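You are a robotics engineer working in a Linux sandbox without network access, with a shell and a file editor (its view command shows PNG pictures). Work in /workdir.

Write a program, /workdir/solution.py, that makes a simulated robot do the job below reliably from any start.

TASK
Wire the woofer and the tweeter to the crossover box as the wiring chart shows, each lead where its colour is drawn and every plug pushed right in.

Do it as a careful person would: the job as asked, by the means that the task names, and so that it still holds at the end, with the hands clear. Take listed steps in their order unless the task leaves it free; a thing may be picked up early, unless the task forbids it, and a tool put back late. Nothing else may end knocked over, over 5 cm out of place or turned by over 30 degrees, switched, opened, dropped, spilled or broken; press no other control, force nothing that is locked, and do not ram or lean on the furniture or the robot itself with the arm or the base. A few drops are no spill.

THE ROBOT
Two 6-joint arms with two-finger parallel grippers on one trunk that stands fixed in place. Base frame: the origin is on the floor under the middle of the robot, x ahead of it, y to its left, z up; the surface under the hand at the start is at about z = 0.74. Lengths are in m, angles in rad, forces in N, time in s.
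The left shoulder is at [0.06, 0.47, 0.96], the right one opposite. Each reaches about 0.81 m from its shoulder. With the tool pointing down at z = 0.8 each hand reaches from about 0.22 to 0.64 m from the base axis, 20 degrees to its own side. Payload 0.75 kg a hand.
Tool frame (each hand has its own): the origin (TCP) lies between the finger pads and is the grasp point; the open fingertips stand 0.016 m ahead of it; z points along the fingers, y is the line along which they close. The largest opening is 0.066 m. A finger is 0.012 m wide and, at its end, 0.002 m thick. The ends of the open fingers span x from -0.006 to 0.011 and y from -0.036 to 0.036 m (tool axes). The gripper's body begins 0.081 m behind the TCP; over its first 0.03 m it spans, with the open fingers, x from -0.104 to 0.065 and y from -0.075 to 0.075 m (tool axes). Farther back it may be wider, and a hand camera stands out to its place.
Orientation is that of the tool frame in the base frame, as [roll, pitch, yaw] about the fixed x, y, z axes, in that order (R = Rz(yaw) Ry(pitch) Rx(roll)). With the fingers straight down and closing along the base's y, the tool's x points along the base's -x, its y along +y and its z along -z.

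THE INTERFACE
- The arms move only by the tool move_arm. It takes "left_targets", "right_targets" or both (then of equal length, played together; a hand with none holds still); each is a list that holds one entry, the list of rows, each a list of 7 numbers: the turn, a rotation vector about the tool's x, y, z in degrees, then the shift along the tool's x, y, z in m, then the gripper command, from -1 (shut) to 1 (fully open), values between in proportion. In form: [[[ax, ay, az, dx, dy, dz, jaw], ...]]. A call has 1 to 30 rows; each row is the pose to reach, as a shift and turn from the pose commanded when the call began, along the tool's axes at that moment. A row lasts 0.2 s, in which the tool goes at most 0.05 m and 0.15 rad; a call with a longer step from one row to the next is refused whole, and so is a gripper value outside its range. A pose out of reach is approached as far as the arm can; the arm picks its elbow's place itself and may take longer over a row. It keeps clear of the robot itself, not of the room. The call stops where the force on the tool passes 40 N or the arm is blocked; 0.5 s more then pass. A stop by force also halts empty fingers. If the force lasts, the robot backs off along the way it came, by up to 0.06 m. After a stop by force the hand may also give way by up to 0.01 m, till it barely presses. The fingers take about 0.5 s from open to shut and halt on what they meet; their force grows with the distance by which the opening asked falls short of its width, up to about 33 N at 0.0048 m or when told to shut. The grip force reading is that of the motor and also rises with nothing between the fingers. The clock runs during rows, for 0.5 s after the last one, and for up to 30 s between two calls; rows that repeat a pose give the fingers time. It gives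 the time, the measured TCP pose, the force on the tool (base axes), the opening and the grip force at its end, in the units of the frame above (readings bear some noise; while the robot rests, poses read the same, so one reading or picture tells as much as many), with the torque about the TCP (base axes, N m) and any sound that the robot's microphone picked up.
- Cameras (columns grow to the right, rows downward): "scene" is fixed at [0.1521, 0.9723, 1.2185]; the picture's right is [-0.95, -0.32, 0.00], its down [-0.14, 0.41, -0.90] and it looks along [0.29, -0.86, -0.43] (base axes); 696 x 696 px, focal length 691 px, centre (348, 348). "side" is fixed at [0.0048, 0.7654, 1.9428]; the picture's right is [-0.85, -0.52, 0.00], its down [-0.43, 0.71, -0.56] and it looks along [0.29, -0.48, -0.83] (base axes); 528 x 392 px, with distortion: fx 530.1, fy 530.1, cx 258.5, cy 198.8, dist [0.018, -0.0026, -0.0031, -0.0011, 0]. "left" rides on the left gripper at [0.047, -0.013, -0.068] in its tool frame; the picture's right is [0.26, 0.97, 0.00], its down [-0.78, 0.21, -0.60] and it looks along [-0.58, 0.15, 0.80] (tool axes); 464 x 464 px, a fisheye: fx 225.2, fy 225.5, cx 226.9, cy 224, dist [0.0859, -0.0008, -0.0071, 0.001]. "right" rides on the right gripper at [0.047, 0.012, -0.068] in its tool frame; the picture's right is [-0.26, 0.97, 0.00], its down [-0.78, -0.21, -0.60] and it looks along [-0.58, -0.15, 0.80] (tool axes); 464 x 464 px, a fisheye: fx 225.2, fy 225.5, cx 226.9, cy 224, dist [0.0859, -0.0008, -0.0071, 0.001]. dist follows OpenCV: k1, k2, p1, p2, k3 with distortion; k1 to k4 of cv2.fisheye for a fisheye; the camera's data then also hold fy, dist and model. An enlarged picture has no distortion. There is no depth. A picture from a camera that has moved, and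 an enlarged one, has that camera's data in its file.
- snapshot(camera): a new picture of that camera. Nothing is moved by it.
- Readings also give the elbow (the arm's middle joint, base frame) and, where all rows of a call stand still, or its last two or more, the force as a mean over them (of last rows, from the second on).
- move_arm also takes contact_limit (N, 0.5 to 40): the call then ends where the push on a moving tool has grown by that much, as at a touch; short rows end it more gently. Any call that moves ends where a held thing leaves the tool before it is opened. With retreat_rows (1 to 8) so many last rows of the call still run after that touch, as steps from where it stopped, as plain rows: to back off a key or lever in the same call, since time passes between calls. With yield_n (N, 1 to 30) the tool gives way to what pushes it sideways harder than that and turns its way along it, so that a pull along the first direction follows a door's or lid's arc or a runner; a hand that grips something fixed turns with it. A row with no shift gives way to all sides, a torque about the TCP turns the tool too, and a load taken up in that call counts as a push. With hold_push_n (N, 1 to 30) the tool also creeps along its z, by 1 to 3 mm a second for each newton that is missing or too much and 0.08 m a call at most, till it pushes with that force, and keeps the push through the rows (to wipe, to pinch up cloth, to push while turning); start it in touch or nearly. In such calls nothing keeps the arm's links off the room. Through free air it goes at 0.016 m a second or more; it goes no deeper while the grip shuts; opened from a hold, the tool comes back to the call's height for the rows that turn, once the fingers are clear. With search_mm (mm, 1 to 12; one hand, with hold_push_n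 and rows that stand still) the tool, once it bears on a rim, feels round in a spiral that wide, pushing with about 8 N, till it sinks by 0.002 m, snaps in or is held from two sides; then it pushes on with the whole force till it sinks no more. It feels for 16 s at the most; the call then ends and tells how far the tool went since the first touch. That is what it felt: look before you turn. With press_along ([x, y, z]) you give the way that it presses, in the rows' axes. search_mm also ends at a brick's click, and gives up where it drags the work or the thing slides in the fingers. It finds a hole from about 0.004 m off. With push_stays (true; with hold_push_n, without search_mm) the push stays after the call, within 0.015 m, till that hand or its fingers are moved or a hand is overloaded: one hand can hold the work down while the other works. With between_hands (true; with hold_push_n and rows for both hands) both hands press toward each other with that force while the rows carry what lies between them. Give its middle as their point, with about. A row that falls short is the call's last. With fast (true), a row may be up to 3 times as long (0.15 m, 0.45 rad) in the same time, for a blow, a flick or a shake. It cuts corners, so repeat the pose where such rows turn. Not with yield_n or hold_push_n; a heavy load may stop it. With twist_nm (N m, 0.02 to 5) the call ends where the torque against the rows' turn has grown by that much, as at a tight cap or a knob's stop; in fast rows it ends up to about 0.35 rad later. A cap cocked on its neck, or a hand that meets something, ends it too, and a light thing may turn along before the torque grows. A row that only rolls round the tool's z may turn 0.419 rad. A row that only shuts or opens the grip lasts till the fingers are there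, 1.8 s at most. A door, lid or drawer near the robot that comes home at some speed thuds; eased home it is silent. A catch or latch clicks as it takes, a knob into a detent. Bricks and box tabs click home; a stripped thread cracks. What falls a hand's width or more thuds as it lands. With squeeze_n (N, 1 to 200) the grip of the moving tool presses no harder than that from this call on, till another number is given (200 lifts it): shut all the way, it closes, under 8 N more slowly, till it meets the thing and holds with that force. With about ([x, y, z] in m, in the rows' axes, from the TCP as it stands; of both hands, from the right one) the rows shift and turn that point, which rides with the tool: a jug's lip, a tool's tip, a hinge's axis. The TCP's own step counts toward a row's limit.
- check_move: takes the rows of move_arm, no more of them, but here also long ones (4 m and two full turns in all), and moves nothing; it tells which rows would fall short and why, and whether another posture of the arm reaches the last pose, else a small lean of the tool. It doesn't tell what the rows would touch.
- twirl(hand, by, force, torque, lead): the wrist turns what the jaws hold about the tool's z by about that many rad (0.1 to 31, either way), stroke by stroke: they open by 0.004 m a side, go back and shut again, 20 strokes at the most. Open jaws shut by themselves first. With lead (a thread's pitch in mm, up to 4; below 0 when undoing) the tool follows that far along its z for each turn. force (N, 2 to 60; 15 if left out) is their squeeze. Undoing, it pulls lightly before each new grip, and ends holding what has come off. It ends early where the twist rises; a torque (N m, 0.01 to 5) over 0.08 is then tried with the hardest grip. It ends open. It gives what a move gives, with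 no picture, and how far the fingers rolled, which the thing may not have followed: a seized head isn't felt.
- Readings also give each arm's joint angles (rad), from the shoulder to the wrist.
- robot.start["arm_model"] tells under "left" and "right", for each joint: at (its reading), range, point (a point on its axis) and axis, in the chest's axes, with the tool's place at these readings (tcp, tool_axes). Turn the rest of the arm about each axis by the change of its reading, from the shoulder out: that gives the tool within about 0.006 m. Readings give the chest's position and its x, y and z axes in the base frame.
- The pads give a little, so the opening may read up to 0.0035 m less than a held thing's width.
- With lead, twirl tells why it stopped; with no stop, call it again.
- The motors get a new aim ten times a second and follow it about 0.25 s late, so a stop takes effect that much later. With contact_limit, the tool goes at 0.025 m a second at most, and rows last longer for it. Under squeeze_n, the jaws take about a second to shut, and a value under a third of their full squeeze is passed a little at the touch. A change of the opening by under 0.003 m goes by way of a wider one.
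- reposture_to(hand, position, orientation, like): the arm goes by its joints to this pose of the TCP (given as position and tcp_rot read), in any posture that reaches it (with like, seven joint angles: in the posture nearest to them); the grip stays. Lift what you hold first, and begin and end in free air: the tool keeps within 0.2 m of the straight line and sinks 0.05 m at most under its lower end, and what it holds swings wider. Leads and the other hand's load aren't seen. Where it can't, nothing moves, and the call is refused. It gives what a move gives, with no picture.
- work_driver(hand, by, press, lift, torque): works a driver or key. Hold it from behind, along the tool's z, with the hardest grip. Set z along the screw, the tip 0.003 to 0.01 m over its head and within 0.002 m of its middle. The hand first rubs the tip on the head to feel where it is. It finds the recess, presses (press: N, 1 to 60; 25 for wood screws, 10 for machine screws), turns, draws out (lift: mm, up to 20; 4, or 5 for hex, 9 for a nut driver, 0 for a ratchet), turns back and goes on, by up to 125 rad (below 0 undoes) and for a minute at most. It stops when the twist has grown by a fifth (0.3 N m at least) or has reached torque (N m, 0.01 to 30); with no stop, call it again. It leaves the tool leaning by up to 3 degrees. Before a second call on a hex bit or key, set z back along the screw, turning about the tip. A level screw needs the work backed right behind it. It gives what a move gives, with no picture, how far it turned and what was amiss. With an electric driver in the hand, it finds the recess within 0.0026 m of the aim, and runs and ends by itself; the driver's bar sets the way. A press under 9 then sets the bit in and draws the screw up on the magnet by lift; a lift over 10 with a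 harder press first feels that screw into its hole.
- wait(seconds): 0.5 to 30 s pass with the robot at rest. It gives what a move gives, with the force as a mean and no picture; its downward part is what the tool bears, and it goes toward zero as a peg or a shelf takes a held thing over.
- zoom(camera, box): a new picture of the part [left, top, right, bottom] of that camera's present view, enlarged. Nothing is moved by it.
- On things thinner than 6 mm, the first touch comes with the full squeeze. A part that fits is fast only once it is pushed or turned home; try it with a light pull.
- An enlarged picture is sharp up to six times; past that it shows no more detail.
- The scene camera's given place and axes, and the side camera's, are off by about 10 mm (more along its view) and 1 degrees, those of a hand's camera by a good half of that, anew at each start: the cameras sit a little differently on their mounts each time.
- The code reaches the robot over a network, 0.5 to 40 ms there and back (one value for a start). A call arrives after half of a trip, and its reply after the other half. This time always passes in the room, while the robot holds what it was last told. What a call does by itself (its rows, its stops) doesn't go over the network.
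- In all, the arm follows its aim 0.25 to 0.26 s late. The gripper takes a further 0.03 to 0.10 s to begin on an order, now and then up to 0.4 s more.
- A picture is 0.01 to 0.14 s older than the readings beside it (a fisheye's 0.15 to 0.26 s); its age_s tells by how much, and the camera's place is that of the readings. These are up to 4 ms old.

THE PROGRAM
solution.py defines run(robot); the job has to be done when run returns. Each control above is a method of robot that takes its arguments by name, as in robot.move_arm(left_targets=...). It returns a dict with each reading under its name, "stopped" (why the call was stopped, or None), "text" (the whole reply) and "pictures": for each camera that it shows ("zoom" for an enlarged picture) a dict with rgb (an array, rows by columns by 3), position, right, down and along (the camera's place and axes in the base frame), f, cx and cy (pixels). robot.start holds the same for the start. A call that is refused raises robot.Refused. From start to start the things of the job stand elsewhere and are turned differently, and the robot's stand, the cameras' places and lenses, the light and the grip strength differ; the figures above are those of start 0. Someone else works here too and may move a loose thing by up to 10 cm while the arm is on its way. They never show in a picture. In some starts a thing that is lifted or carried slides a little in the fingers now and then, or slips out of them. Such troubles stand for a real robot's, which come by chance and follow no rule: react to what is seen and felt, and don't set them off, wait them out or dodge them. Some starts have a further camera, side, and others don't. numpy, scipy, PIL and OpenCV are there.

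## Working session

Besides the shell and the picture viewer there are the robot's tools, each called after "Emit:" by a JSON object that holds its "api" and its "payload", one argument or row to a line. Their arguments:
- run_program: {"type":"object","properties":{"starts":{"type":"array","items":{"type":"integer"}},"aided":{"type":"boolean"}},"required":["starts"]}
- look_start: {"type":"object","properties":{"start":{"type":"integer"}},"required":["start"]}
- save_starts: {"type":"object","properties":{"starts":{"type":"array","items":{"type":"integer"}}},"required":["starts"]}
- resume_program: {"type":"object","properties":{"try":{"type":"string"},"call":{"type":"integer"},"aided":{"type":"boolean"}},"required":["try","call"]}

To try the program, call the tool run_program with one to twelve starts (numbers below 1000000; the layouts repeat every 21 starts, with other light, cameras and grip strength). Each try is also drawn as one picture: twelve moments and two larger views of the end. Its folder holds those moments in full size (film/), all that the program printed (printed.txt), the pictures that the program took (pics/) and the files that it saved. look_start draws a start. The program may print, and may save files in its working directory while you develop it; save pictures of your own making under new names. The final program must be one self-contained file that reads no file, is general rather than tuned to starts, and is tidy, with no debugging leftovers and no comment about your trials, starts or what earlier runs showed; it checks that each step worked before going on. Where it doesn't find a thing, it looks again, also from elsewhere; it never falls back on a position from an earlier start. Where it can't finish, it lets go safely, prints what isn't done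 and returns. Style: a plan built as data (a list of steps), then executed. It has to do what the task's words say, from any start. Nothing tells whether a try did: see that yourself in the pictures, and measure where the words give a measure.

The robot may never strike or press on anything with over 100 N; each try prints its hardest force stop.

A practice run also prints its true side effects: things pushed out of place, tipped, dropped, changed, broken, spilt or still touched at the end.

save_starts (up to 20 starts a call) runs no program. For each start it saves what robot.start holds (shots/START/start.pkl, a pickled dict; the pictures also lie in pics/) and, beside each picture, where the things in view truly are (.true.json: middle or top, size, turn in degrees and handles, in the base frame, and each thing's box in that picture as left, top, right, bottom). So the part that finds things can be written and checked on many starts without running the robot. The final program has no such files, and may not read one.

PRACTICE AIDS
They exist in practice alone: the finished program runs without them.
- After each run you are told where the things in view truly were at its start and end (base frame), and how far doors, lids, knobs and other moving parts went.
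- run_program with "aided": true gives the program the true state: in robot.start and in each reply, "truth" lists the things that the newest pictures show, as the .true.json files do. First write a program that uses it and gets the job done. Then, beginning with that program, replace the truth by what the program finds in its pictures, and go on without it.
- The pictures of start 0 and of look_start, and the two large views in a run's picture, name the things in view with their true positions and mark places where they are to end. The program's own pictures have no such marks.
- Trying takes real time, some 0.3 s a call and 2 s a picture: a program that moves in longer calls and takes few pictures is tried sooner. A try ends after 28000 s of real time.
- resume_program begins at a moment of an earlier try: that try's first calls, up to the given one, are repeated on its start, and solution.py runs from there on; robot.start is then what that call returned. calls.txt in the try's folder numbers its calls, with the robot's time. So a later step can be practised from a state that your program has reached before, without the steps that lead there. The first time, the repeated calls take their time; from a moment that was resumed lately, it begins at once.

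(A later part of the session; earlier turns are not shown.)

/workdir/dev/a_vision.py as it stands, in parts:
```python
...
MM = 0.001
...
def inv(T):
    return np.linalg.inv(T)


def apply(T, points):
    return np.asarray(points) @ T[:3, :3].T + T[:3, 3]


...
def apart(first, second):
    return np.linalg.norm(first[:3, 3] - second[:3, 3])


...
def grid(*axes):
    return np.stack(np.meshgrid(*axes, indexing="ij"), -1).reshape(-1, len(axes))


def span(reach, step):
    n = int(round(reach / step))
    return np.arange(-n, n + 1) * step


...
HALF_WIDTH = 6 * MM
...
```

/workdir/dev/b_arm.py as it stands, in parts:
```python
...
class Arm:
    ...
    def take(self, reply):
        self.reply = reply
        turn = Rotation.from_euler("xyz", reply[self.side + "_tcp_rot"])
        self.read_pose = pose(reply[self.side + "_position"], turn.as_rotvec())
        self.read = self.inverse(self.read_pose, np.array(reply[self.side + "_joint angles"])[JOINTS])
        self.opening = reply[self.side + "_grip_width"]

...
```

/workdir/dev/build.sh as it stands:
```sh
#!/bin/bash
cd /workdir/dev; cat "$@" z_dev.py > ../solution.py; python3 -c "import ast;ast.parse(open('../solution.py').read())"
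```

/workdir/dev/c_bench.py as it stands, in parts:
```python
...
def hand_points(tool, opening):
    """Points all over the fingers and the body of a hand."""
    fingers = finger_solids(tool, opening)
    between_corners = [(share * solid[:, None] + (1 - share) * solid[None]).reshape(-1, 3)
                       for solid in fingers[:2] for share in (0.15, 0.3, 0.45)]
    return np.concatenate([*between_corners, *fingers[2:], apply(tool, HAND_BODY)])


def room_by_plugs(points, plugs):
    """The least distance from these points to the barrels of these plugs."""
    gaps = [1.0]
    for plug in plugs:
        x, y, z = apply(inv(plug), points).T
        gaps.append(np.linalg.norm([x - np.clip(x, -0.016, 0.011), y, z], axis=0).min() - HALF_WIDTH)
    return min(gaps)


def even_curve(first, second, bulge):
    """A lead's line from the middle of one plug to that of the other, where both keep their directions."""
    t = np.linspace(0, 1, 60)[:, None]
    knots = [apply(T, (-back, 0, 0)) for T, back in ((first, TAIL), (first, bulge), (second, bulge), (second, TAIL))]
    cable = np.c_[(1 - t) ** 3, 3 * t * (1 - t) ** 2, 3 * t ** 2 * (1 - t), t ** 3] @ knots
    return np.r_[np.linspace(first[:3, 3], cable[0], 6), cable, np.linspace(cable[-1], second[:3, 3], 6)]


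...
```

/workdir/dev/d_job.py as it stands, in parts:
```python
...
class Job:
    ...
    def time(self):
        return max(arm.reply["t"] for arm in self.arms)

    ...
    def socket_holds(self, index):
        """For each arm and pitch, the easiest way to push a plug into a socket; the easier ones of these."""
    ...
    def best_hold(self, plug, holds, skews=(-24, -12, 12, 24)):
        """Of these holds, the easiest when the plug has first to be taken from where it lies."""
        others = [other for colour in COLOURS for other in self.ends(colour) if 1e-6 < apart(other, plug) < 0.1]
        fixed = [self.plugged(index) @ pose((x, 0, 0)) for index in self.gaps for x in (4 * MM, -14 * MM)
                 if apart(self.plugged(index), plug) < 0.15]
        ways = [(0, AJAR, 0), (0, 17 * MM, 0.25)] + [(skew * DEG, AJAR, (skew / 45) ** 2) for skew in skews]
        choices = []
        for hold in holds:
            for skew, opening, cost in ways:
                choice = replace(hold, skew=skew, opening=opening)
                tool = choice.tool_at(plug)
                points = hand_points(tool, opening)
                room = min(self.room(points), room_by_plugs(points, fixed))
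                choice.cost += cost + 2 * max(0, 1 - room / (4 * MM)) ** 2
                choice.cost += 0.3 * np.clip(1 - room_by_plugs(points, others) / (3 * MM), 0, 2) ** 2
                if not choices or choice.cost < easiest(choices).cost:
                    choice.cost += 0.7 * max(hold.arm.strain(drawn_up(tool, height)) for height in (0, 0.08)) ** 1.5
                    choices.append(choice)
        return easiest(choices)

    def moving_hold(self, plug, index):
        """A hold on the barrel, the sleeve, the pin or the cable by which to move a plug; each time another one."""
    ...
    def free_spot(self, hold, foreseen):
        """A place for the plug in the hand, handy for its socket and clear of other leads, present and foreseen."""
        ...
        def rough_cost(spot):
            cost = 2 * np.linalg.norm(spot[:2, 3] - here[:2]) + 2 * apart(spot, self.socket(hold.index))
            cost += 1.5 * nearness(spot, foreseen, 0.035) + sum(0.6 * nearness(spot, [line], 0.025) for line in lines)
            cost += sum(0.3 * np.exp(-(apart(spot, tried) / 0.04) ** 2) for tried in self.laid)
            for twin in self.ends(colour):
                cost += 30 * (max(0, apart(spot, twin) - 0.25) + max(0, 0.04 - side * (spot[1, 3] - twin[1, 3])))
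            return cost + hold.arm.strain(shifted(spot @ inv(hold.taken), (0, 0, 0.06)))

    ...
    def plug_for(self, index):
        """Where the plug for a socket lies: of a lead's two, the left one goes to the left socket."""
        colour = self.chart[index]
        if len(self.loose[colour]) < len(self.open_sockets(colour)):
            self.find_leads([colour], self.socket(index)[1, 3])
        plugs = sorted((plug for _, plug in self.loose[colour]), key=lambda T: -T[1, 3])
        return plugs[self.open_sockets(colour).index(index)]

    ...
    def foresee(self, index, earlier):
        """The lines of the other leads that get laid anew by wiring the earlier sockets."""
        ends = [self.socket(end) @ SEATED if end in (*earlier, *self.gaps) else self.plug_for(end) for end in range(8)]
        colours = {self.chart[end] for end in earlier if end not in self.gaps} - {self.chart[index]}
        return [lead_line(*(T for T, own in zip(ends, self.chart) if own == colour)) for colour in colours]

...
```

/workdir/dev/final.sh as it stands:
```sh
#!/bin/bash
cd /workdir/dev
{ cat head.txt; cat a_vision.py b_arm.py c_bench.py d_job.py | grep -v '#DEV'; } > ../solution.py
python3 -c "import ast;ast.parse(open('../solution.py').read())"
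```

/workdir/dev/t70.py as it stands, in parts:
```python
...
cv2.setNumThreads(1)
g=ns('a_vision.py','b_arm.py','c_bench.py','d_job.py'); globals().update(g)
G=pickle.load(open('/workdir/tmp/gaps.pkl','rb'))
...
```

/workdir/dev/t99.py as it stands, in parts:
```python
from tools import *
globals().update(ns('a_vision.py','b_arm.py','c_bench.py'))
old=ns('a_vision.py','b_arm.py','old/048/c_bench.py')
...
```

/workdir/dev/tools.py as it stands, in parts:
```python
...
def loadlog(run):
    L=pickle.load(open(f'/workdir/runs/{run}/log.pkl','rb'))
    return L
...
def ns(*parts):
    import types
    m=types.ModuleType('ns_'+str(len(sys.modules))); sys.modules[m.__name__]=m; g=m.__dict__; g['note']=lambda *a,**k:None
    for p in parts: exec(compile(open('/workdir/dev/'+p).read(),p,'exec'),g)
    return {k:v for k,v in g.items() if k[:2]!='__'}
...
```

```bash
cd /workdir/dev; mkdir -p old/051; cp a_vision.py b_arm.py c_bench.py d_job.py old/051/
python3 - <<'EOF'
import re
s=open('c_bench.py').read()
old=s[s.index('def room_by_plugs'):s.index('def even_curve')]
new='''def room_by_plugs(points, plugs):
    """The least distance from these points to the barrels and pins of these plugs."""
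    gaps = [1.0]
    for plug in plugs:
        x, y, z = apply(inv(plug), points).T
        for end, radius in ((11 * MM, HALF_WIDTH), (31 * MM, 2 * MM)):
            gaps.append(np.linalg.norm([x - np.clip(x, -16 * MM, end), y, z], axis=0).min() - radius)
    return min(gaps)


'''
s=s.replace(old,new); open('c_bench.py','w').write(s)
s=open('d_job.py').read()
s=s.replace('''            cost += sum(0.3 * np.exp(-(apart(spot, tried) / 0.04) ** 2) for tried in self.laid)
''','''            cost += sum(0.3 * np.exp(-(apart(spot, tried) / 0.04) ** 2) for tried in self.laid)
            cost += 1.5 * max(0, 1 - room_by_plugs(apply(spot, grid(span(0.03, 0.01), [0], [0])), others) / 0.022)
''')
s=s.replace('''                choice.cost += 0.3 * np.clip(1 - room_by_plugs(points, others) / (3 * MM), 0, 2) ** 2
''','''                shutting = np.r_[points, hand_points(tool, 15 * MM)]
                choice.cost += 0.3 * np.clip(1 - room_by_plugs(shutting, others) / (3 * MM), 0, 2) ** 2
''')
open('d_job.py','w').write(s)
EOF
cat > t101.py <<'EOF'
from tools import *
from types import SimpleNamespace as S
import time
L=loadlog('051_start537')
def mk(g):
    st=dict(L[0]['start'],pictures={s:dict(l,rgb=np.full((464,464,3),99,np.uint8)) for s,l in L[0]['lens'].items()})
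    job=g['Job'](S(start=st))
    e=[e for e in L if e['kind']=='pairs'][-1]; job.pairs=e['pairs']
    for a,o in zip(job.arms,e['offsets']): a.offsets=o
    job.chart=('red','black','red','black','yellow','blue','blue','yellow')
    job.gaps={i:0 for i in range(5)}
    return job
for name,g in (('old',ns(*['old/051/'+p for p in('a_vision.py','b_arm.py','c_bench.py','d_job.py')])),('new',ns('a_vision.py','b_arm.py','c_bench.py','d_job.py'))):
    job=mk(g); lv=lambda x,y,a:g['level']([x/1e3,y/1e3,g['TABLE']+.006],a/57.3)
    job.loose['blue']=[(.9,lv(401,-194,-27)),(.9,lv(364,-265,-27))]; job.loose['yellow']=[(.9,lv(323,-120,-50))]
    fs=job.foresee(7,[4,3,2,1,0,5,6])
    t=time.time(); hold=job.moving_hold(job.loose['yellow'][0][1],7); t1=time.time()-t; job.loose['yellow']=[]
    hold.arm.take([e for e in L if e['kind']=='send' and e['call']<=313][-1]['reply'])
    t=time.time(); sp=job.free_spot(hold,fs); print(name,(sp[:2,3]*1e3).round(),g['yaw_of'](sp)*57.3,'clear',g['clearance'](sp,fs),t1,time.time()-t)
    for call in (325,351,374):
        f=[e for e in L if e['kind']=='plugs' and e['call']==call][0]['found']
        job.loose={c:[(s,g['lying'](T)) for cc,s,T,_ in f if cc==c] for c in g['COLOURS']}
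        plug=job.plug_for(5); job.grips_tried.clear()
        h=job.best_hold(plug,job.socket_holds(5)); m=job.moving_hold(plug,5)
        print('  ',call,round(h.cost,2),round(h.skew*57.3),h.opening,'moving',dict(job.grips_tried),round(m.cost,2))
EOF
python3 t101.py 2>&1 | cut -c1-250
```

```text
old [ 332. -182.] -20.001473227855016 clear 0.03776983424244426 0.11153602600097656 0.6736767292022705
   325 0.09 0 0.025 moving {(5, np.float64(0.002)): 1} 0.0
   351 0.09 0 0.025 moving {(5, np.float64(0.002)): 1} 0.0
   374 0.09 0 0.025 moving {(5, np.float64(0.002)): 1} 0.0
new [ 376. -142.] -20.001473227855016 clear 0.028960777556164892 0.11996173858642578 0.7209320068359375
   325 0.49 0 0.025 moving {(5, np.float64(0.002)): 1} 0.26
   351 0.52 0 0.025 moving {(5, np.float64(0.002)): 1} 0.28
   374 0.52 0 0.025 moving {(5, np.float64(0.002)): 1} 0.28
```

```bash
cd /workdir/dev; sed -i 's/choice.cost += 0.3 \* np.clip(1 - room_by_plugs(shutting/choice.cost += 0.4 * np.clip(1 - room_by_plugs(shutting/' d_job.py; python3 t101.py 2>&1 | tail -4| cut -c1-250; ./build.sh a_vision.py b_arm.py c_bench.py d_job.py
cat > t102.py <<'EOF'
from tools import *
from collections import defaultdict
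c=defaultdict(list)
for p in sorted(glob.glob('/workdir/runs/0[345]*/log.pkl')):
    run=p.split('/')[-2]
    if int(run[:3])<30 or run[:3] in('052',): continue
    try: L=loadlog(run)
    except Exception: continue
    step=None;n=0
    for e in L:
        if e['kind']=='step' and e['what']=='begin': step=e['name']
        if e['kind']=='lay' and 'out of the way' in (step or ''): n+=1
    c[int(run.split('start')[1].split('_')[0])%21].append(n)
for k in sorted(c): print(k,c[k])
EOF
timeout 300 python3 t102.py
```

```text
new [ 376. -142.] -20.001473227855016 clear 0.028960777556164892 0.13738107681274414 0.8273639678955078
   325 0.63 0 0.025 moving {(5, np.float64(-0.022)): 1} 0.0
   351 0.63 -24 0.025 moving {(5, np.float64(-0.022)): 1} 0.0
   374 0.64 24 0.025 moving {(5, np.float64(-0.022)): 1} 0.0
0 [0, 0, 0, 0]
1 [1, 1, 2]
2 [0, 0, 0, 1, 1]
3 [1, 0, 1, 0]
4 [2, 1]
5 [0, 1]
6 [0, 0, 0]
7 [0, 0, 0, 1, 1, 1]
8 [0, 0, 0, 0]
9 [1, 1, 1, 1, 1, 2]
10 [0, 3]
11 [0]
12 [0, 0, 0, 0, 0, 2, 0, 1, 1, 1, 1]
13 [0, 0, 0, 0, 0, 0, 1, 1, 1, 3, 3, 2, 2, 2]
14 [2, 2]
15 [0, 0, 0, 0, 0, 0, 0, 2, 2, 2, 2]
16 [1, 1, 1, 0]
17 [1, 1]
18 [0, 1, 1, 1, 1, 0, 0]
19 [1, 1, 1]
20 [0, 2, 2, 2]
```

Emit:
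{"api": "run_program", "payload": {
  "starts": [642,663,684,643,631,634,635,639,640,644,645,650],
  "aided": true
}}

```text
start 642: the program ran to its end; ended at 550 s after 478 calls; force stops 0; side effects: none; picture: runs/053_start642/film.png
truly, at the start (base frame, m): red test lead middle [0.257, 0.286, 0.743]; red plug middle [0.371, 0.278, 0.746], turned -114.0 degrees; red plug middle [0.338, 0.205, 0.746], turned -114.0 degrees; black test lead middle [0.246, 0.054, 0.744]; black plug middle [0.343, 0.114, 0.746], turned -78.0 degrees; black plug middle [0.359, 0.037, 0.746], turned -79.0 degrees; yellow test lead middle [0.256, -0.032, 0.744]; yellow plug middle [0.367, -0.051, 0.746], turned -117.0 degrees; yellow plug middle [0.332, -0.12, 0.746], turned -121.0 degrees; blue test lead middle [0.287, -0.18, 0.743]; blue plug middle [0.401, -0.194, 0.746], turned -117.0 degrees; blue plug middle [0.364, -0.265, 0.746], turned -117.0 degrees; woofer test box middle [0.523, 0.225, 0.784], turned -93.0 degrees; tweeter test box middle [0.547, -0.264, 0.784], turned -90.0 degrees; crossover box middle [0.534, -0.027, 0.782], turned -93.0 degrees
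truly, at the end (base frame, m): red test lead middle [0.348, 0.161, 0.759]; red plug middle [0.438, 0.255, 0.78], turned -92.0 degrees; red plug middle [0.453, 0.068, 0.78], turned -93.0 degrees; black test lead middle [0.373, 0.07, 0.767]; black plug middle [0.436, 0.203, 0.78], turned -92.0 degrees; black plug middle [0.45, 0.015, 0.78], turned -92.0 degrees; yellow test lead middle [0.384, -0.144, 0.774]; yellow plug middle [0.446, -0.06, 0.78], turned -94.0 degrees; yellow plug middle [0.461, -0.29, 0.78], turned -90.0 degrees; blue test lead middle [0.348, -0.174, 0.762]; blue plug middle [0.443, -0.112, 0.78], turned -93.0 degrees; blue plug middle [0.461, -0.238, 0.78], turned -90.0 degrees; thumb nut middle [0.31, -0.585, 0.747], turned -90.0 degrees; grey coil middle [0.39, -0.575, 0.749], turned -65.0 degrees; new diaphragm middle [0.335, 0.605, 0.748], turned -98.0 degrees; cream coil middle [0.485, -0.555, 0.753], turned -105.0 degrees
All eight plugs are right in.

start 663: the program ran to its end; ended at 560 s after 481 calls; force stops 0; side effects: none; picture: runs/053_start663/film.png
truly, at the start (base frame, m): red test lead middle [0.257, 0.286, 0.743]; red plug middle [0.371, 0.278, 0.746], turned -114.0 degrees; red plug middle [0.338, 0.205, 0.746], turned -114.0 degrees; black test lead middle [0.246, 0.054, 0.744]; black plug middle [0.343, 0.114, 0.746], turned -78.0 degrees; black plug middle [0.359, 0.037, 0.746], turned -79.0 degrees; yellow test lead middle [0.256, -0.032, 0.744]; yellow plug middle [0.367, -0.051, 0.746], turned -117.0 degrees; yellow plug middle [0.332, -0.12, 0.746], turned -121.0 degrees; blue test lead middle [0.287, -0.18, 0.743]; blue plug middle [0.401, -0.194, 0.746], turned -117.0 degrees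; blue plug middle [0.364, -0.265, 0.746], turned -117.0 degrees; woofer test box middle [0.523, 0.225, 0.784], turned -93.0 degrees; tweeter test box middle [0.547, -0.264, 0.784], turned -90.0 degrees; crossover box middle [0.534, -0.027, 0.782], turned -93.0 degrees; cream coil middle [0.485, -0.555, 0.753], turned -105.0 degrees
truly, at the end (base frame, m): red test lead middle [0.347, 0.161, 0.759]; red plug middle [0.438, 0.255, 0.78], turned -92.0 degrees; red plug middle [0.453, 0.068, 0.78], turned -93.0 degrees; black test lead middle [0.373, 0.071, 0.766]; black plug middle [0.436, 0.203, 0.78], turned -92.0 degrees; black plug middle [0.45, 0.015, 0.78], turned -93.0 degrees; yellow test lead middle [0.384, -0.144, 0.774]; yellow plug middle [0.446, -0.06, 0.78], turned -93.0 degrees; yellow plug middle [0.461, -0.289, 0.78], turned -90.0 degrees; blue test lead middle [0.348, -0.174, 0.762]; blue plug middle [0.443, -0.112, 0.78], turned -93.0 degrees; blue plug middle [0.461, -0.238, 0.78], turned -90.0 degrees; thumb nut middle [0.31, -0.585, 0.747], turned -90.0 degrees; grey coil middle [0.39, -0.575, 0.749], turned -65.0 degrees; new diaphragm middle [0.335, 0.605, 0.748], turned -98.0 degrees; cream coil middle [0.485, -0.555, 0.753], turned -105.0 degrees
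All eight plugs are right in.

start 684: the program ran to its end; ended at 571 s after 493 calls; force stops 0; side effects: none; picture: runs/053_start684/film.png
truly, at the start (base frame, m): red test lead middle [0.257, 0.286, 0.743]; red plug middle [0.371, 0.278, 0.746], turned -114.0 degrees; red plug middle [0.338, 0.205, 0.746], turned -114.0 degrees; black test lead middle [0.246, 0.054, 0.744]; black plug middle [0.343, 0.114, 0.746], turned -78.0 degrees; black plug middle [0.359, 0.037, 0.746], turned -79.0 degrees; yellow test lead middle [0.256, -0.032, 0.744]; yellow plug middle [0.367, -0.051, 0.746], turned -117.0 degrees; yellow plug middle [0.332, -0.12, 0.746], turned -121.0 degrees; blue test lead middle [0.287, -0.18, 0.743]; blue plug middle [0.401, -0.194, 0.746], turned -117.0 degrees; blue plug middle [0.364, -0.265, 0.746], turned -117.0 degrees; woofer test box middle [0.523, 0.225, 0.784], turned -93.0 degrees; crossover box middle [0.534, -0.027, 0.782], turned -93.0 degrees; tweeter test box middle [0.547, -0.264, 0.784], turned -90.0 degrees
truly, at the end (base frame, m): red test lead middle [0.348, 0.161, 0.759]; red plug middle [0.438, 0.255, 0.78], turned -92.0 degrees; red plug middle [0.453, 0.067, 0.78], turned -93.0 degrees; black test lead middle [0.373, 0.07, 0.767]; black plug middle [0.436, 0.203, 0.78], turned -92.0 degrees; black plug middle [0.45, 0.015, 0.78], turned -93.0 degrees; yellow test lead middle [0.384, -0.144, 0.774]; yellow plug middle [0.446, -0.06, 0.78], turned -93.0 degrees; yellow plug middle [0.461, -0.29, 0.78], turned -90.0 degrees; blue test lead middle [0.348, -0.172, 0.762]; blue plug middle [0.443, -0.112, 0.78], turned -93.0 degrees; blue plug middle [0.461, -0.238, 0.78], turned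 -90.0 degrees; thumb nut middle [0.31, -0.585, 0.747], turned -90.0 degrees; grey coil middle [0.39, -0.575, 0.749], turned -65.0 degrees; new diaphragm middle [0.335, 0.605, 0.748], turned -98.0 degrees; cream coil middle [0.485, -0.555, 0.753], turned -105.0 degrees
All eight plugs are right in.

start 643: the program ran to its end; ended at 576 s after 504 calls; force stops 0; side effects: none; picture: runs/053_start643/film.png
truly, at the start (base frame, m): red test lead middle [0.283, 0.229, 0.743]; red plug middle [0.377, 0.295, 0.746], turned -75.0 degrees; red plug middle [0.397, 0.218, 0.746], turned -75.0 degrees; black test lead middle [0.324, 0.027, 0.744]; black plug middle [0.397, 0.115, 0.746], turned -58.0 degrees; black plug middle [0.431, 0.056, 0.746], turned -55.0 degrees; yellow test lead middle [0.341, -0.081, 0.744]; yellow plug middle [0.435, -0.023, 0.746], turned -82.0 degrees; yellow plug middle [0.458, -0.098, 0.746], turned -78.0 degrees; blue test lead middle [0.255, -0.135, 0.742]; blue plug middle [0.357, -0.08, 0.746], turned -78.0 degrees; blue plug middle [0.367, -0.158, 0.746], turned -82.0 degrees; tweeter test box middle [0.575, -0.218, 0.784], turned -90.0 degrees; crossover box middle [0.588, 0.024, 0.782], turned -87.0 degrees; woofer test box middle [0.59, 0.289, 0.784], turned -83.0 degrees
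truly, at the end (base frame, m): red test lead middle [0.4, 0.199, 0.765]; red plug middle [0.501, 0.304, 0.78], turned -82.0 degrees; red plug middle [0.497, 0.109, 0.78], turned -86.0 degrees; black test lead middle [0.407, 0.148, 0.758]; black plug middle [0.508, 0.252, 0.78], turned -83.0 degrees; black plug middle [0.501, 0.057, 0.78], turned -86.0 degrees; yellow test lead middle [0.401, -0.128, 0.768]; yellow plug middle [0.506, -0.019, 0.78], turned -86.0 degrees; yellow plug middle [0.489, -0.244, 0.78], turned -90.0 degrees; blue test lead middle [0.396, -0.131, 0.761]; blue plug middle [0.509, -0.071, 0.78], turned -86.0 degrees; blue plug middle [0.489, -0.193, 0.78], turned -90.0 degrees; thumb nut middle [0.36, -0.535, 0.747], turned -90.0 degrees; grey coil middle [0.44, -0.525, 0.749], turned -65.0 degrees; thumb nut middle [0.39, -0.61, 0.747], turned -90.0 degrees; thumb nut middle [0.46, -0.61, 0.747], turned -90.0 degrees
All eight plugs are right in.

start 631: the program ran to its end; ended at 580 s after 499 calls; force stops 0; side effects: none; picture: runs/053_start631/film.png
truly, at the start (base frame, m): red test lead middle [0.306, 0.187, 0.743]; red plug middle [0.399, 0.24, 0.746], turned -81.0 degrees; red plug middle [0.427, 0.166, 0.746], turned -85.0 degrees; black test lead middle [0.311, 0.172, 0.744]; black plug middle [0.423, 0.202, 0.746], turned -98.0 degrees; black plug middle [0.413, 0.121, 0.746], turned -95.0 degrees; yellow test lead middle [0.301, -0.121, 0.743]; yellow plug middle [0.391, -0.049, 0.746], turned -72.0 degrees; yellow plug middle [0.416, -0.125, 0.746], turned -72.0 degrees; blue test lead middle [0.283, -0.309, 0.743]; blue plug middle [0.364, -0.227, 0.746], turned -65.0 degrees; blue plug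 middle [0.397, -0.3, 0.746], turned -65.0 degrees; crossover box middle [0.546, -0.009, 0.782], turned -89.0 degrees; woofer test box middle [0.548, 0.227, 0.784], turned -92.0 degrees; tweeter test box middle [0.532, -0.274, 0.784], turned -94.0 degrees
truly, at the end (base frame, m): red test lead middle [0.363, 0.151, 0.764]; red plug middle [0.463, 0.256, 0.78], turned -91.0 degrees; red plug middle [0.458, 0.079, 0.78], turned -89.0 degrees; black test lead middle [0.362, 0.122, 0.764]; black plug middle [0.462, 0.204, 0.78], turned -92.0 degrees; black plug middle [0.46, 0.027, 0.78], turned -89.0 degrees; yellow test lead middle [0.363, -0.167, 0.763]; yellow plug middle [0.461, -0.049, 0.78], turned -89.0 degrees; yellow plug middle [0.444, -0.293, 0.78], turned -94.0 degrees; blue test lead middle [0.352, -0.165, 0.76]; blue plug middle [0.462, -0.101, 0.78], turned -89.0 degrees; blue plug middle [0.448, -0.241, 0.78], turned -94.0 degrees; thumb nut middle [0.31, -0.585, 0.747], turned -90.0 degrees; grey coil middle [0.39, -0.575, 0.749], turned -65.0 degrees; new diaphragm middle [0.335, 0.605, 0.748], turned -98.0 degrees; cream coil middle [0.485, -0.555, 0.753], turned -105.0 degrees
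the black plug in LOW -: a lead pulls at the black plug
All eight plugs are right in.

start 634: the program ran to its end; ended at 574 s after 486 calls; force stops 0; side effects: none; picture: runs/053_start634/film.png
truly, at the start (base frame, m): red test lead middle [0.316, 0.208, 0.743]; red plug middle [0.402, 0.284, 0.746], turned -69.0 degrees; red plug middle [0.431, 0.209, 0.746], turned -69.0 degrees; black test lead middle [0.29, 0.049, 0.743]; black plug middle [0.391, 0.104, 0.746], turned -82.0 degrees; black plug middle [0.403, 0.025, 0.746], turned -82.0 degrees; yellow test lead middle [0.329, -0.106, 0.743]; yellow plug middle [0.408, -0.023, 0.746], turned -64.0 degrees; yellow plug middle [0.443, -0.095, 0.746], turned -64.0 degrees; blue test lead middle [0.294, -0.243, 0.743]; blue plug middle [0.401, -0.204, 0.746], turned -90.0 degrees; blue plug middle [0.401, -0.284, 0.746], turned -90.0 degrees; crossover box middle [0.583, 0.024, 0.782], turned -88.0 degrees; woofer test box middle [0.577, 0.271, 0.784], turned -90.0 degrees; tweeter test box middle [0.585, -0.221, 0.784], turned -84.0 degrees
truly, at the end (base frame, m): red test lead middle [0.394, 0.203, 0.759]; red plug middle [0.491, 0.297, 0.78], turned -89.0 degrees; red plug middle [0.494, 0.111, 0.78], turned -88.0 degrees; black test lead middle [0.392, 0.152, 0.767]; black plug middle [0.491, 0.245, 0.78], turned -89.0 degrees; black plug middle [0.496, 0.059, 0.78], turned -88.0 degrees; yellow test lead middle [0.41, -0.14, 0.764]; yellow plug middle [0.499, -0.017, 0.78], turned -88.0 degrees; yellow plug middle [0.502, -0.256, 0.78], turned -84.0 degrees; blue test lead middle [0.395, -0.14, 0.76]; blue plug middle [0.5, -0.069, 0.78], turned -88.0 degrees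; blue plug middle [0.497, -0.204, 0.78], turned -84.0 degrees; thumb nut middle [0.36, -0.535, 0.747], turned -90.0 degrees; grey coil middle [0.44, -0.525, 0.749], turned -65.0 degrees; thumb nut middle [0.39, -0.61, 0.747], turned -90.0 degrees; thumb nut middle [0.46, -0.61, 0.747], turned -90.0 degrees
All eight plugs are right in.

start 635: the program ran to its end; ended at 570 s after 486 calls; force stops 0; side effects: none; picture: runs/053_start635/film.png
truly, at the start (base frame, m): red test lead middle [0.257, 0.287, 0.743]; red plug middle [0.372, 0.287, 0.746], turned -111.0 degrees; red plug middle [0.344, 0.212, 0.746], turned -111.0 degrees; black test lead middle [0.244, 0.102, 0.743]; black plug middle [0.357, 0.125, 0.746], turned -99.0 degrees; black plug middle [0.344, 0.046, 0.746], turned -99.0 degrees; yellow test lead middle [0.273, -0.093, 0.743]; yellow plug middle [0.376, -0.043, 0.746], turned -85.0 degrees; yellow plug middle [0.384, -0.122, 0.746], turned -85.0 degrees; blue test lead middle [0.316, -0.339, 0.743]; blue plug middle [0.384, -0.247, 0.746], turned -57.0 degrees; blue plug middle [0.428, -0.314, 0.746], turned -57.0 degrees; tweeter test box middle [0.55, -0.265, 0.784], turned -90.0 degrees; crossover box middle [0.534, -0.026, 0.782], turned -97.0 degrees; woofer test box middle [0.537, 0.224, 0.784], turned -96.0 degrees
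truly, at the end (base frame, m): red test lead middle [0.358, 0.173, 0.761]; red plug middle [0.455, 0.259, 0.78], turned -96.0 degrees; red plug middle [0.46, 0.074, 0.78], turned -97.0 degrees; black test lead middle [0.353, 0.12, 0.759]; black plug middle [0.449, 0.207, 0.78], turned -96.0 degrees; black plug middle [0.453, 0.023, 0.78], turned -97.0 degrees; yellow test lead middle [0.365, -0.172, 0.763]; yellow plug middle [0.444, -0.053, 0.78], turned -97.0 degrees; yellow plug middle [0.464, -0.291, 0.78], turned -90.0 degrees; blue test lead middle [0.347, -0.173, 0.761]; blue plug middle [0.437, -0.104, 0.78], turned -97.0 degrees; blue plug middle [0.464, -0.239, 0.78], turned -90.0 degrees; thumb nut middle [0.31, -0.585, 0.747], turned -90.0 degrees; grey coil middle [0.39, -0.575, 0.749], turned -65.0 degrees; new diaphragm middle [0.335, 0.605, 0.748], turned -98.0 degrees; cream coil middle [0.485, -0.555, 0.753], turned -105.0 degrees
All eight plugs are right in.

start 639: the program ran to its end; ended at 729 s after 592 calls; force stops 0; side effects: none; picture: runs/053_start639/film.png
truly, at the start (base frame, m): red test lead middle [0.342, 0.136, 0.743]; red plug middle [0.445, 0.187, 0.746], turned -84.0 degrees; red plug middle [0.453, 0.107, 0.746], turned -84.0 degrees; black test lead middle [0.357, -0.044, 0.743]; black plug middle [0.446, 0.028, 0.746], turned -71.0 degrees; black plug middle [0.472, -0.047, 0.746], turned -71.0 degrees; yellow test lead middle [0.347, -0.166, 0.743]; yellow plug middle [0.439, -0.097, 0.746], turned -73.0 degrees; yellow plug middle [0.462, -0.173, 0.746], turned -73.0 degrees; blue test lead middle [0.406, -0.316, 0.743]; blue plug middle [0.518, -0.342, 0.746], turned -123.0 degrees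; blue plug middle [0.475, -0.409, 0.746], turned -123.0 degrees; woofer test box middle [0.643, 0.193, 0.784], turned -92.0 degrees; crossover box middle [0.65, -0.065, 0.782], turned -90.0 degrees
truly, at the end (base frame, m): red test lead middle [0.465, 0.122, 0.759]; red plug middle [0.557, 0.221, 0.78], turned -91.0 degrees; red plug middle [0.565, 0.025, 0.78], turned -90.0 degrees; black test lead middle [0.463, 0.072, 0.758]; black plug middle [0.556, 0.169, 0.78], turned -91.0 degrees; black plug middle [0.564, -0.027, 0.78], turned -90.0 degrees; yellow test lead middle [0.469, -0.211, 0.762]; yellow plug middle [0.564, -0.103, 0.78], turned -90.0 degrees; yellow plug middle [0.563, -0.322, 0.78], turned -90.0 degrees; blue test lead middle [0.459, -0.212, 0.76]; blue plug middle [0.564, -0.155, 0.78], turned -90.0 degrees; blue plug middle [0.563, -0.27, 0.78], turned -90.0 degrees; new diaphragm middle [0.435, 0.555, 0.748], turned -98.0 degrees; thumb nut middle [0.41, -0.635, 0.747], turned -90.0 degrees; grey coil middle [0.49, -0.625, 0.749], turned -65.0 degrees; reject tray middle [0.575, 0.535, 0.752], turned -90.0 degrees
the black plug in LOW -: the black plug does not show between the fingers as it should
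All eight plugs are right in.

start 640: the program ran to its end; ended at 538 s after 459 calls; force stops 0; side effects: none; picture: runs/053_start640/film.png
truly, at the start (base frame, m): red test lead middle [0.24, 0.198, 0.741]; red plug middle [0.35, 0.233, 0.746], turned -93.0 degrees; red plug middle [0.346, 0.153, 0.746], turned -93.0 degrees; black test lead middle [0.303, 0.105, 0.743]; black plug middle [0.424, 0.113, 0.746], turned -116.0 degrees; black plug middle [0.389, 0.041, 0.746], turned -116.0 degrees; yellow test lead middle [0.313, -0.079, 0.743]; yellow plug middle [0.422, -0.042, 0.746], turned -91.0 degrees; yellow plug middle [0.42, -0.122, 0.746], turned -91.0 degrees; blue test lead middle [0.36, -0.209, 0.743]; blue plug middle [0.469, -0.171, 0.746], turned -91.0 degrees; blue plug middle [0.467, -0.251, 0.746], turned -91.0 degrees; tweeter test box middle [0.59, -0.289, 0.784], turned -91.0 degrees; crossover box middle [0.592, -0.027, 0.782], turned -90.0 degrees; woofer test box middle [0.572, 0.217, 0.784], turned -89.0 degrees
truly, at the end (base frame, m): red test lead middle [0.395, 0.144, 0.765]; red plug middle [0.486, 0.242, 0.78], turned -89.0 degrees; red plug middle [0.506, 0.063, 0.78], turned -90.0 degrees; black test lead middle [0.399, 0.085, 0.759]; black plug middle [0.486, 0.19, 0.78], turned -89.0 degrees; black plug middle [0.506, 0.011, 0.78], turned -90.0 degrees; yellow test lead middle [0.414, -0.186, 0.773]; yellow plug middle [0.507, -0.065, 0.78], turned -90.0 degrees; yellow plug middle [0.504, -0.312, 0.78], turned -92.0 degrees; blue test lead middle [0.406, -0.185, 0.761]; blue plug middle [0.507, -0.117, 0.78], turned -90.0 degrees; blue plug middle [0.505, -0.261, 0.78], turned -91.0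 degrees; thumb nut middle [0.36, -0.585, 0.747], turned -90.0 degrees; grey coil middle [0.44, -0.575, 0.749], turned -65.0 degrees; new diaphragm middle [0.385, 0.605, 0.748], turned -98.0 degrees; thumb nut middle [0.39, -0.66, 0.747], turned -90.0 degrees
All eight plugs are right in.

start 644: the program ran to its end; ended at 610 s after 507 calls; force stops 0; side effects: none; picture: runs/053_start644/film.png
truly, at the start (base frame, m): red test lead middle [0.32, 0.371, 0.743]; red plug middle [0.435, 0.377, 0.746], turned -107.0 degrees; red plug middle [0.411, 0.301, 0.746], turned -107.0 degrees; black test lead middle [0.361, 0.194, 0.743]; black plug middle [0.468, 0.236, 0.746], turned -89.0 degrees; black plug middle [0.469, 0.156, 0.746], turned -89.0 degrees; yellow test lead middle [0.333, -0.011, 0.743]; yellow plug middle [0.428, 0.056, 0.746], turned -75.0 degrees; yellow plug middle [0.447, -0.024, 0.746], turned -75.0 degrees; blue test lead middle [0.339, -0.076, 0.744]; blue plug middle [0.454, -0.087, 0.746], turned -115.0 degrees; blue plug middle [0.419, -0.159, 0.746], turned -116.0 degrees; tweeter test box middle [0.636, -0.172, 0.784], turned -97.0 degrees; crossover box middle [0.65, 0.091, 0.782], turned -90.0 degrees
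truly, at the end (base frame, m): red test lead middle [0.465, 0.272, 0.759]; red plug middle [0.564, 0.361, 0.78], turned -90.0 degrees; red plug middle [0.564, 0.181, 0.78], turned -90.0 degrees; black test lead middle [0.463, 0.223, 0.764]; black plug middle [0.564, 0.309, 0.78], turned -90.0 degrees; black plug middle [0.564, 0.129, 0.78], turned -90.0 degrees; yellow test lead middle [0.465, -0.06, 0.765]; yellow plug middle [0.564, 0.053, 0.78], turned -90.0 degrees; yellow plug middle [0.548, -0.188, 0.78], turned -97.0 degrees; blue test lead middle [0.456, -0.058, 0.759]; blue plug middle [0.564, 0.001, 0.78], turned -90.0 degrees; blue plug middle [0.555, -0.136, 0.78], turned -97.0 degrees; thumb nut middle [0.41, -0.485, 0.747], turned -90.0 degrees; thumb nut middle [0.44, -0.56, 0.747], turned -90.0 degrees; grey coil middle [0.49, -0.475, 0.749], turned -65.0 degrees; thumb nut middle [0.51, -0.56, 0.747], turned -90.0 degrees
All eight plugs are right in.

start 645: the program ran to its end; ended at 643 s after 539 calls; force stops 0; side effects: none; picture: runs/053_start645/film.png
truly, at the start (base frame, m): red test lead middle [0.314, 0.176, 0.743]; red plug middle [0.406, 0.245, 0.746], turned -74.0 degrees; red plug middle [0.429, 0.168, 0.746], turned -74.0 degrees; black test lead middle [0.292, -0.039, 0.744]; black plug middle [0.38, 0.038, 0.746], turned -68.0 degrees; black plug middle [0.405, -0.039, 0.746], turned -70.0 degrees; yellow test lead middle [0.328, -0.123, 0.743]; yellow plug middle [0.443, -0.11, 0.746], turned -104.0 degrees; yellow plug middle [0.423, -0.188, 0.746], turned -104.0 degrees; blue test lead middle [0.332, -0.408, 0.743]; blue plug middle [0.427, -0.343, 0.746], turned -76.0 degrees; blue plug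 middle [0.446, -0.421, 0.746], turned -76.0 degrees; woofer test box middle [0.58, 0.182, 0.784], turned -90.0 degrees; crossover box middle [0.588, -0.054, 0.782], turned -87.0 degrees; tweeter test box middle [0.582, -0.321, 0.784], turned -95.0 degrees
truly, at the end (base frame, m): red test lead middle [0.395, 0.115, 0.764]; red plug middle [0.494, 0.208, 0.78], turned -90.0 degrees; red plug middle [0.498, 0.032, 0.78], turned -87.0 degrees; black test lead middle [0.398, 0.065, 0.758]; black plug middle [0.494, 0.156, 0.78], turned -90.0 degrees; black plug middle [0.5, -0.02, 0.78], turned -87.0 degrees; yellow test lead middle [0.409, -0.214, 0.763]; yellow plug middle [0.505, -0.096, 0.78], turned -87.0 degrees; yellow plug middle [0.494, -0.339, 0.78], turned -95.0 degrees; blue test lead middle [0.4, -0.214, 0.76]; blue plug middle [0.507, -0.148, 0.78], turned -87.0 degrees; blue plug middle [0.499, -0.287, 0.78], turned -95.0 degrees; new diaphragm middle [0.385, 0.555, 0.748], turned -98.0 degrees; thumb nut middle [0.36, -0.635, 0.747], turned -90.0 degrees; grey coil middle [0.44, -0.625, 0.749], turned -65.0 degrees; reject tray middle [0.525, 0.535, 0.752], turned -90.0 degrees
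the black plug in LOW -: the black plug is not where it lay
All eight plugs are right in.

start 650: the program ran to its end; ended at 587 s after 501 calls; force stops 0; side effects: none; picture: runs/053_start650/film.png
truly, at the start (base frame, m): red test lead middle [0.282, 0.198, 0.743]; red plug middle [0.37, 0.272, 0.746], turned -70.0 degrees; red plug middle [0.397, 0.197, 0.746], turned -70.0 degrees; black test lead middle [0.255, 0.024, 0.744]; black plug middle [0.355, 0.081, 0.746], turned -77.0 degrees; black plug middle [0.368, 0.004, 0.746], turned -84.0 degrees; yellow test lead middle [0.251, -0.078, 0.743]; yellow plug middle [0.364, -0.074, 0.746], turned -111.0 degrees; yellow plug middle [0.34, -0.154, 0.746], turned -110.0 degrees; blue test lead middle [0.28, -0.221, 0.743]; blue plug middle [0.392, -0.195, 0.746], turned -97.0 degrees; blue plug middle [0.381, -0.275, 0.746], turned -97.0 degrees; crossover box middle [0.537, -0.022, 0.782], turned -88.0 degrees; woofer test box middle [0.541, 0.237, 0.784], turned -88.0 degrees; tweeter test box middle [0.528, -0.282, 0.784], turned -94.0 degrees
truly, at the end (base frame, m): red test lead middle [0.355, 0.163, 0.759]; red plug middle [0.455, 0.26, 0.78], turned -88.0 degrees; red plug middle [0.448, 0.065, 0.78], turned -88.0 degrees; black test lead middle [0.353, 0.113, 0.769]; black plug middle [0.456, 0.208, 0.78], turned -88.0 degrees; black plug middle [0.45, 0.013, 0.78], turned -88.0 degrees; yellow test lead middle [0.355, -0.179, 0.763]; yellow plug middle [0.453, -0.063, 0.78], turned -88.0 degrees; yellow plug middle [0.44, -0.302, 0.78], turned -94.0 degrees; blue test lead middle [0.346, -0.178, 0.76]; blue plug middle [0.455, -0.115, 0.78], turned -88.0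 degrees; blue plug middle [0.444, -0.25, 0.78], turned -94.0 degrees; thumb nut middle [0.31, -0.585, 0.747], turned -90.0 degrees; grey coil middle [0.39, -0.575, 0.749], turned -65.0 degrees; new diaphragm middle [0.335, 0.605, 0.748], turned -98.0 degrees; cream coil middle [0.485, -0.555, 0.753], turned -105.0 degrees
All eight plugs are right in.
```

```bash
cd /workdir/dev; python3 tl.py 053_start639 | grep -B5 -A3 TROUBLE | cut -c1-170; python3 tl.py 053_start645 | grep -B5 -A3 TROUBLE | cut -c1-170;  python3 tl.py 053_start631 | grep -B5 -A3 TROUBLE | cut -c1-170
```

```text
    189 gap 2  0.92 [  0.   -0.1   0.  -17.   -0.   -0.1]
189 t=250 the plug for HIGH + out of the way
192 t=259 the black plug in LOW -
    195 hold left cost 1.65 lean -28 pitch 37 skew 12 op 25 at [462.  13.] -42
    216 hold  black 0.26 [-6.  -0.2 -2.5  0.3 -7.5  0.1]
    216 TROUBLE the black plug in LOW -: the black plug does not show between the fingers as it should
    217 lay [417.  50. 794.] -> [460. -10.]
227 t=308 the black plug in LOW -
    231 hold left cost 0.19 lean 0 pitch 16 skew 0 op 25 at [449. -14.] -20
    157-170 run->[-1.5 -0.5  1. ] push n=10 end [17.   0.3 -0.4] F [-12.   1.   2.] minFx -12 owed 6.4
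    175 gap 0  0.94 [-0.1  0.   0.  -1.4  0.1 -0.2]
175 t=230 the black plug in LOW -
    178 hold right cost 0.27 lean 10 pitch 21 skew 0 op 25 at [406. -39.] -5
    185 follow  black 0.47 [-10.6   3.5   5.6   2.3   1.   -2.7]
    185 TROUBLE the black plug in LOW -: the black plug is not where it lay
187 t=253 the black plug in LOW -
    189 hold right cost 0.00 lean 0 pitch 3 skew 0 op 25 at [403. -38.] -6
    196 follow  black 0.62 [-0.3 -0.5  0.2  3.9 -0.4  0.9]
    169-184 run->[-1.4  0.2  0.2] push n=12 end [18.  -0.  -0.9] F [-15.   1.   3.] minFx -15 owed 10.6
    189 gap 1  0.90 [  0.1   0.1   0.  -10.4  -0.1   0.5]
189 t=242 the black plug in LOW -
    191 hold left cost 0.15 lean -10 pitch 16 skew 0 op 25 at [400. 132.] -13
    213 tug 6.8 [-1.4 11.9 -2.6]
    218 TROUBLE the black plug in LOW -: a lead pulls at the black plug
220 t=275 the black plug in LOW -
    222 hold left cost 0.15 lean -10 pitch 16 skew 0 op 25 at [384.  58.] -34
    248-263 run->[-2.4  0.9  0.2] push n=12 end [17.9  0.3 -1. ] F [-13.   5.   1.] minFx -13 owed 9.7
```

```bash
cd /workdir/dev; python3 show.py 053_start639 195:216 5 320; cp ../tmp/m.jpg ../tmp/m1.jpg; python3 show.py 053_start645 178:200 5 320; python3 -c "
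from PIL import Image
a=Image.open('/workdir/tmp/m1.jpg');b=Image.open('/workdir/tmp/m.jpg');c=Image.new('RGB',(1600,a.height+b.height));c.paste(a,(0,0));c.paste(b,(0,a.height));c.save('/workdir/tmp/m.jpg')"
```

```text
7 pictures
6 pictures
```

View /workdir/tmp/m.jpg

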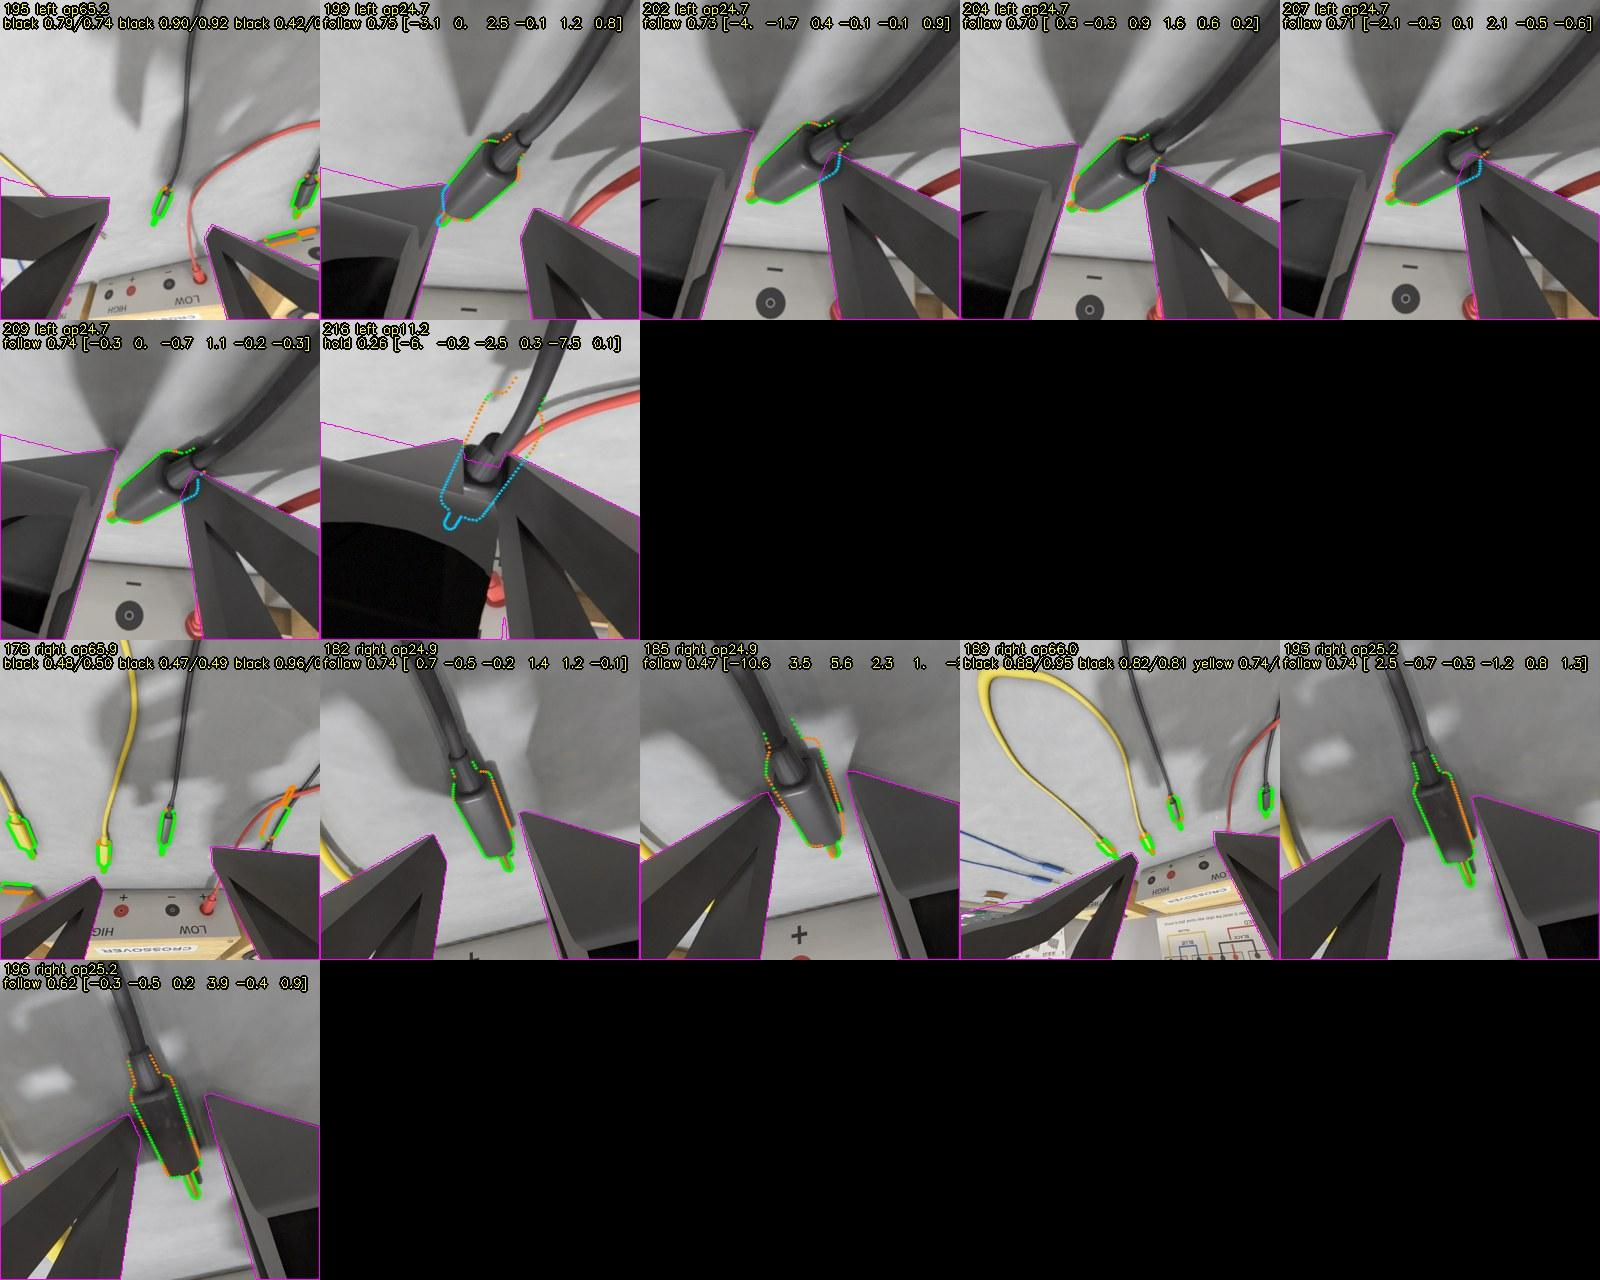

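```bash
cd /workdir/dev; ./final.sh; python3 lint.py; awk 'length>120' ../solution.py; mkdir -p old/054; cp a_vision.py b_arm.py c_bench.py d_job.py old/054/; cp ../solution.py old/054/solution_final.py; grep -n "note(\|DEV\|open(\|pickle\|truth" ../solution.py | grep -v note_plugs; wc ../solution.py; head -30 ../solution.py; md5sum ../solution.py
```

```text
unused top run
def run
False
 1732 10826 87582 ../solution.py
"""Wires the woofer and the tweeter to the crossover box as the wiring chart shows.

The hand cameras find the sockets, the chart and the plugs. Each plug is then taken by its barrel, looked at
in the fingers, pushed into its socket till it snaps home, and looked at again once the hand has let go.
The plan is a list of steps; a step that does not work ends with the hand let go and is tried afresh.

Lengths are in m, angles in rad, forces in N; poses are 4x4 matrices in the base frame unless said otherwise.
"""

from collections import Counter, namedtuple
from copy import copy
from dataclasses import dataclass, replace
from functools import cache, partial

import cv2
import numpy as np
from scipy.optimize import least_squares
from scipy.spatial.transform import Rotation

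MM = 0.001
DEG = np.pi / 180
TABLE = 0.74


class Trouble(Exception):
    """A step did not work; the text says what was seen or felt."""


# ---------------------------------------------------------------- poses

6f4d6c1989633b9b6c43d1a564bcdeaf  ../solution.py
```

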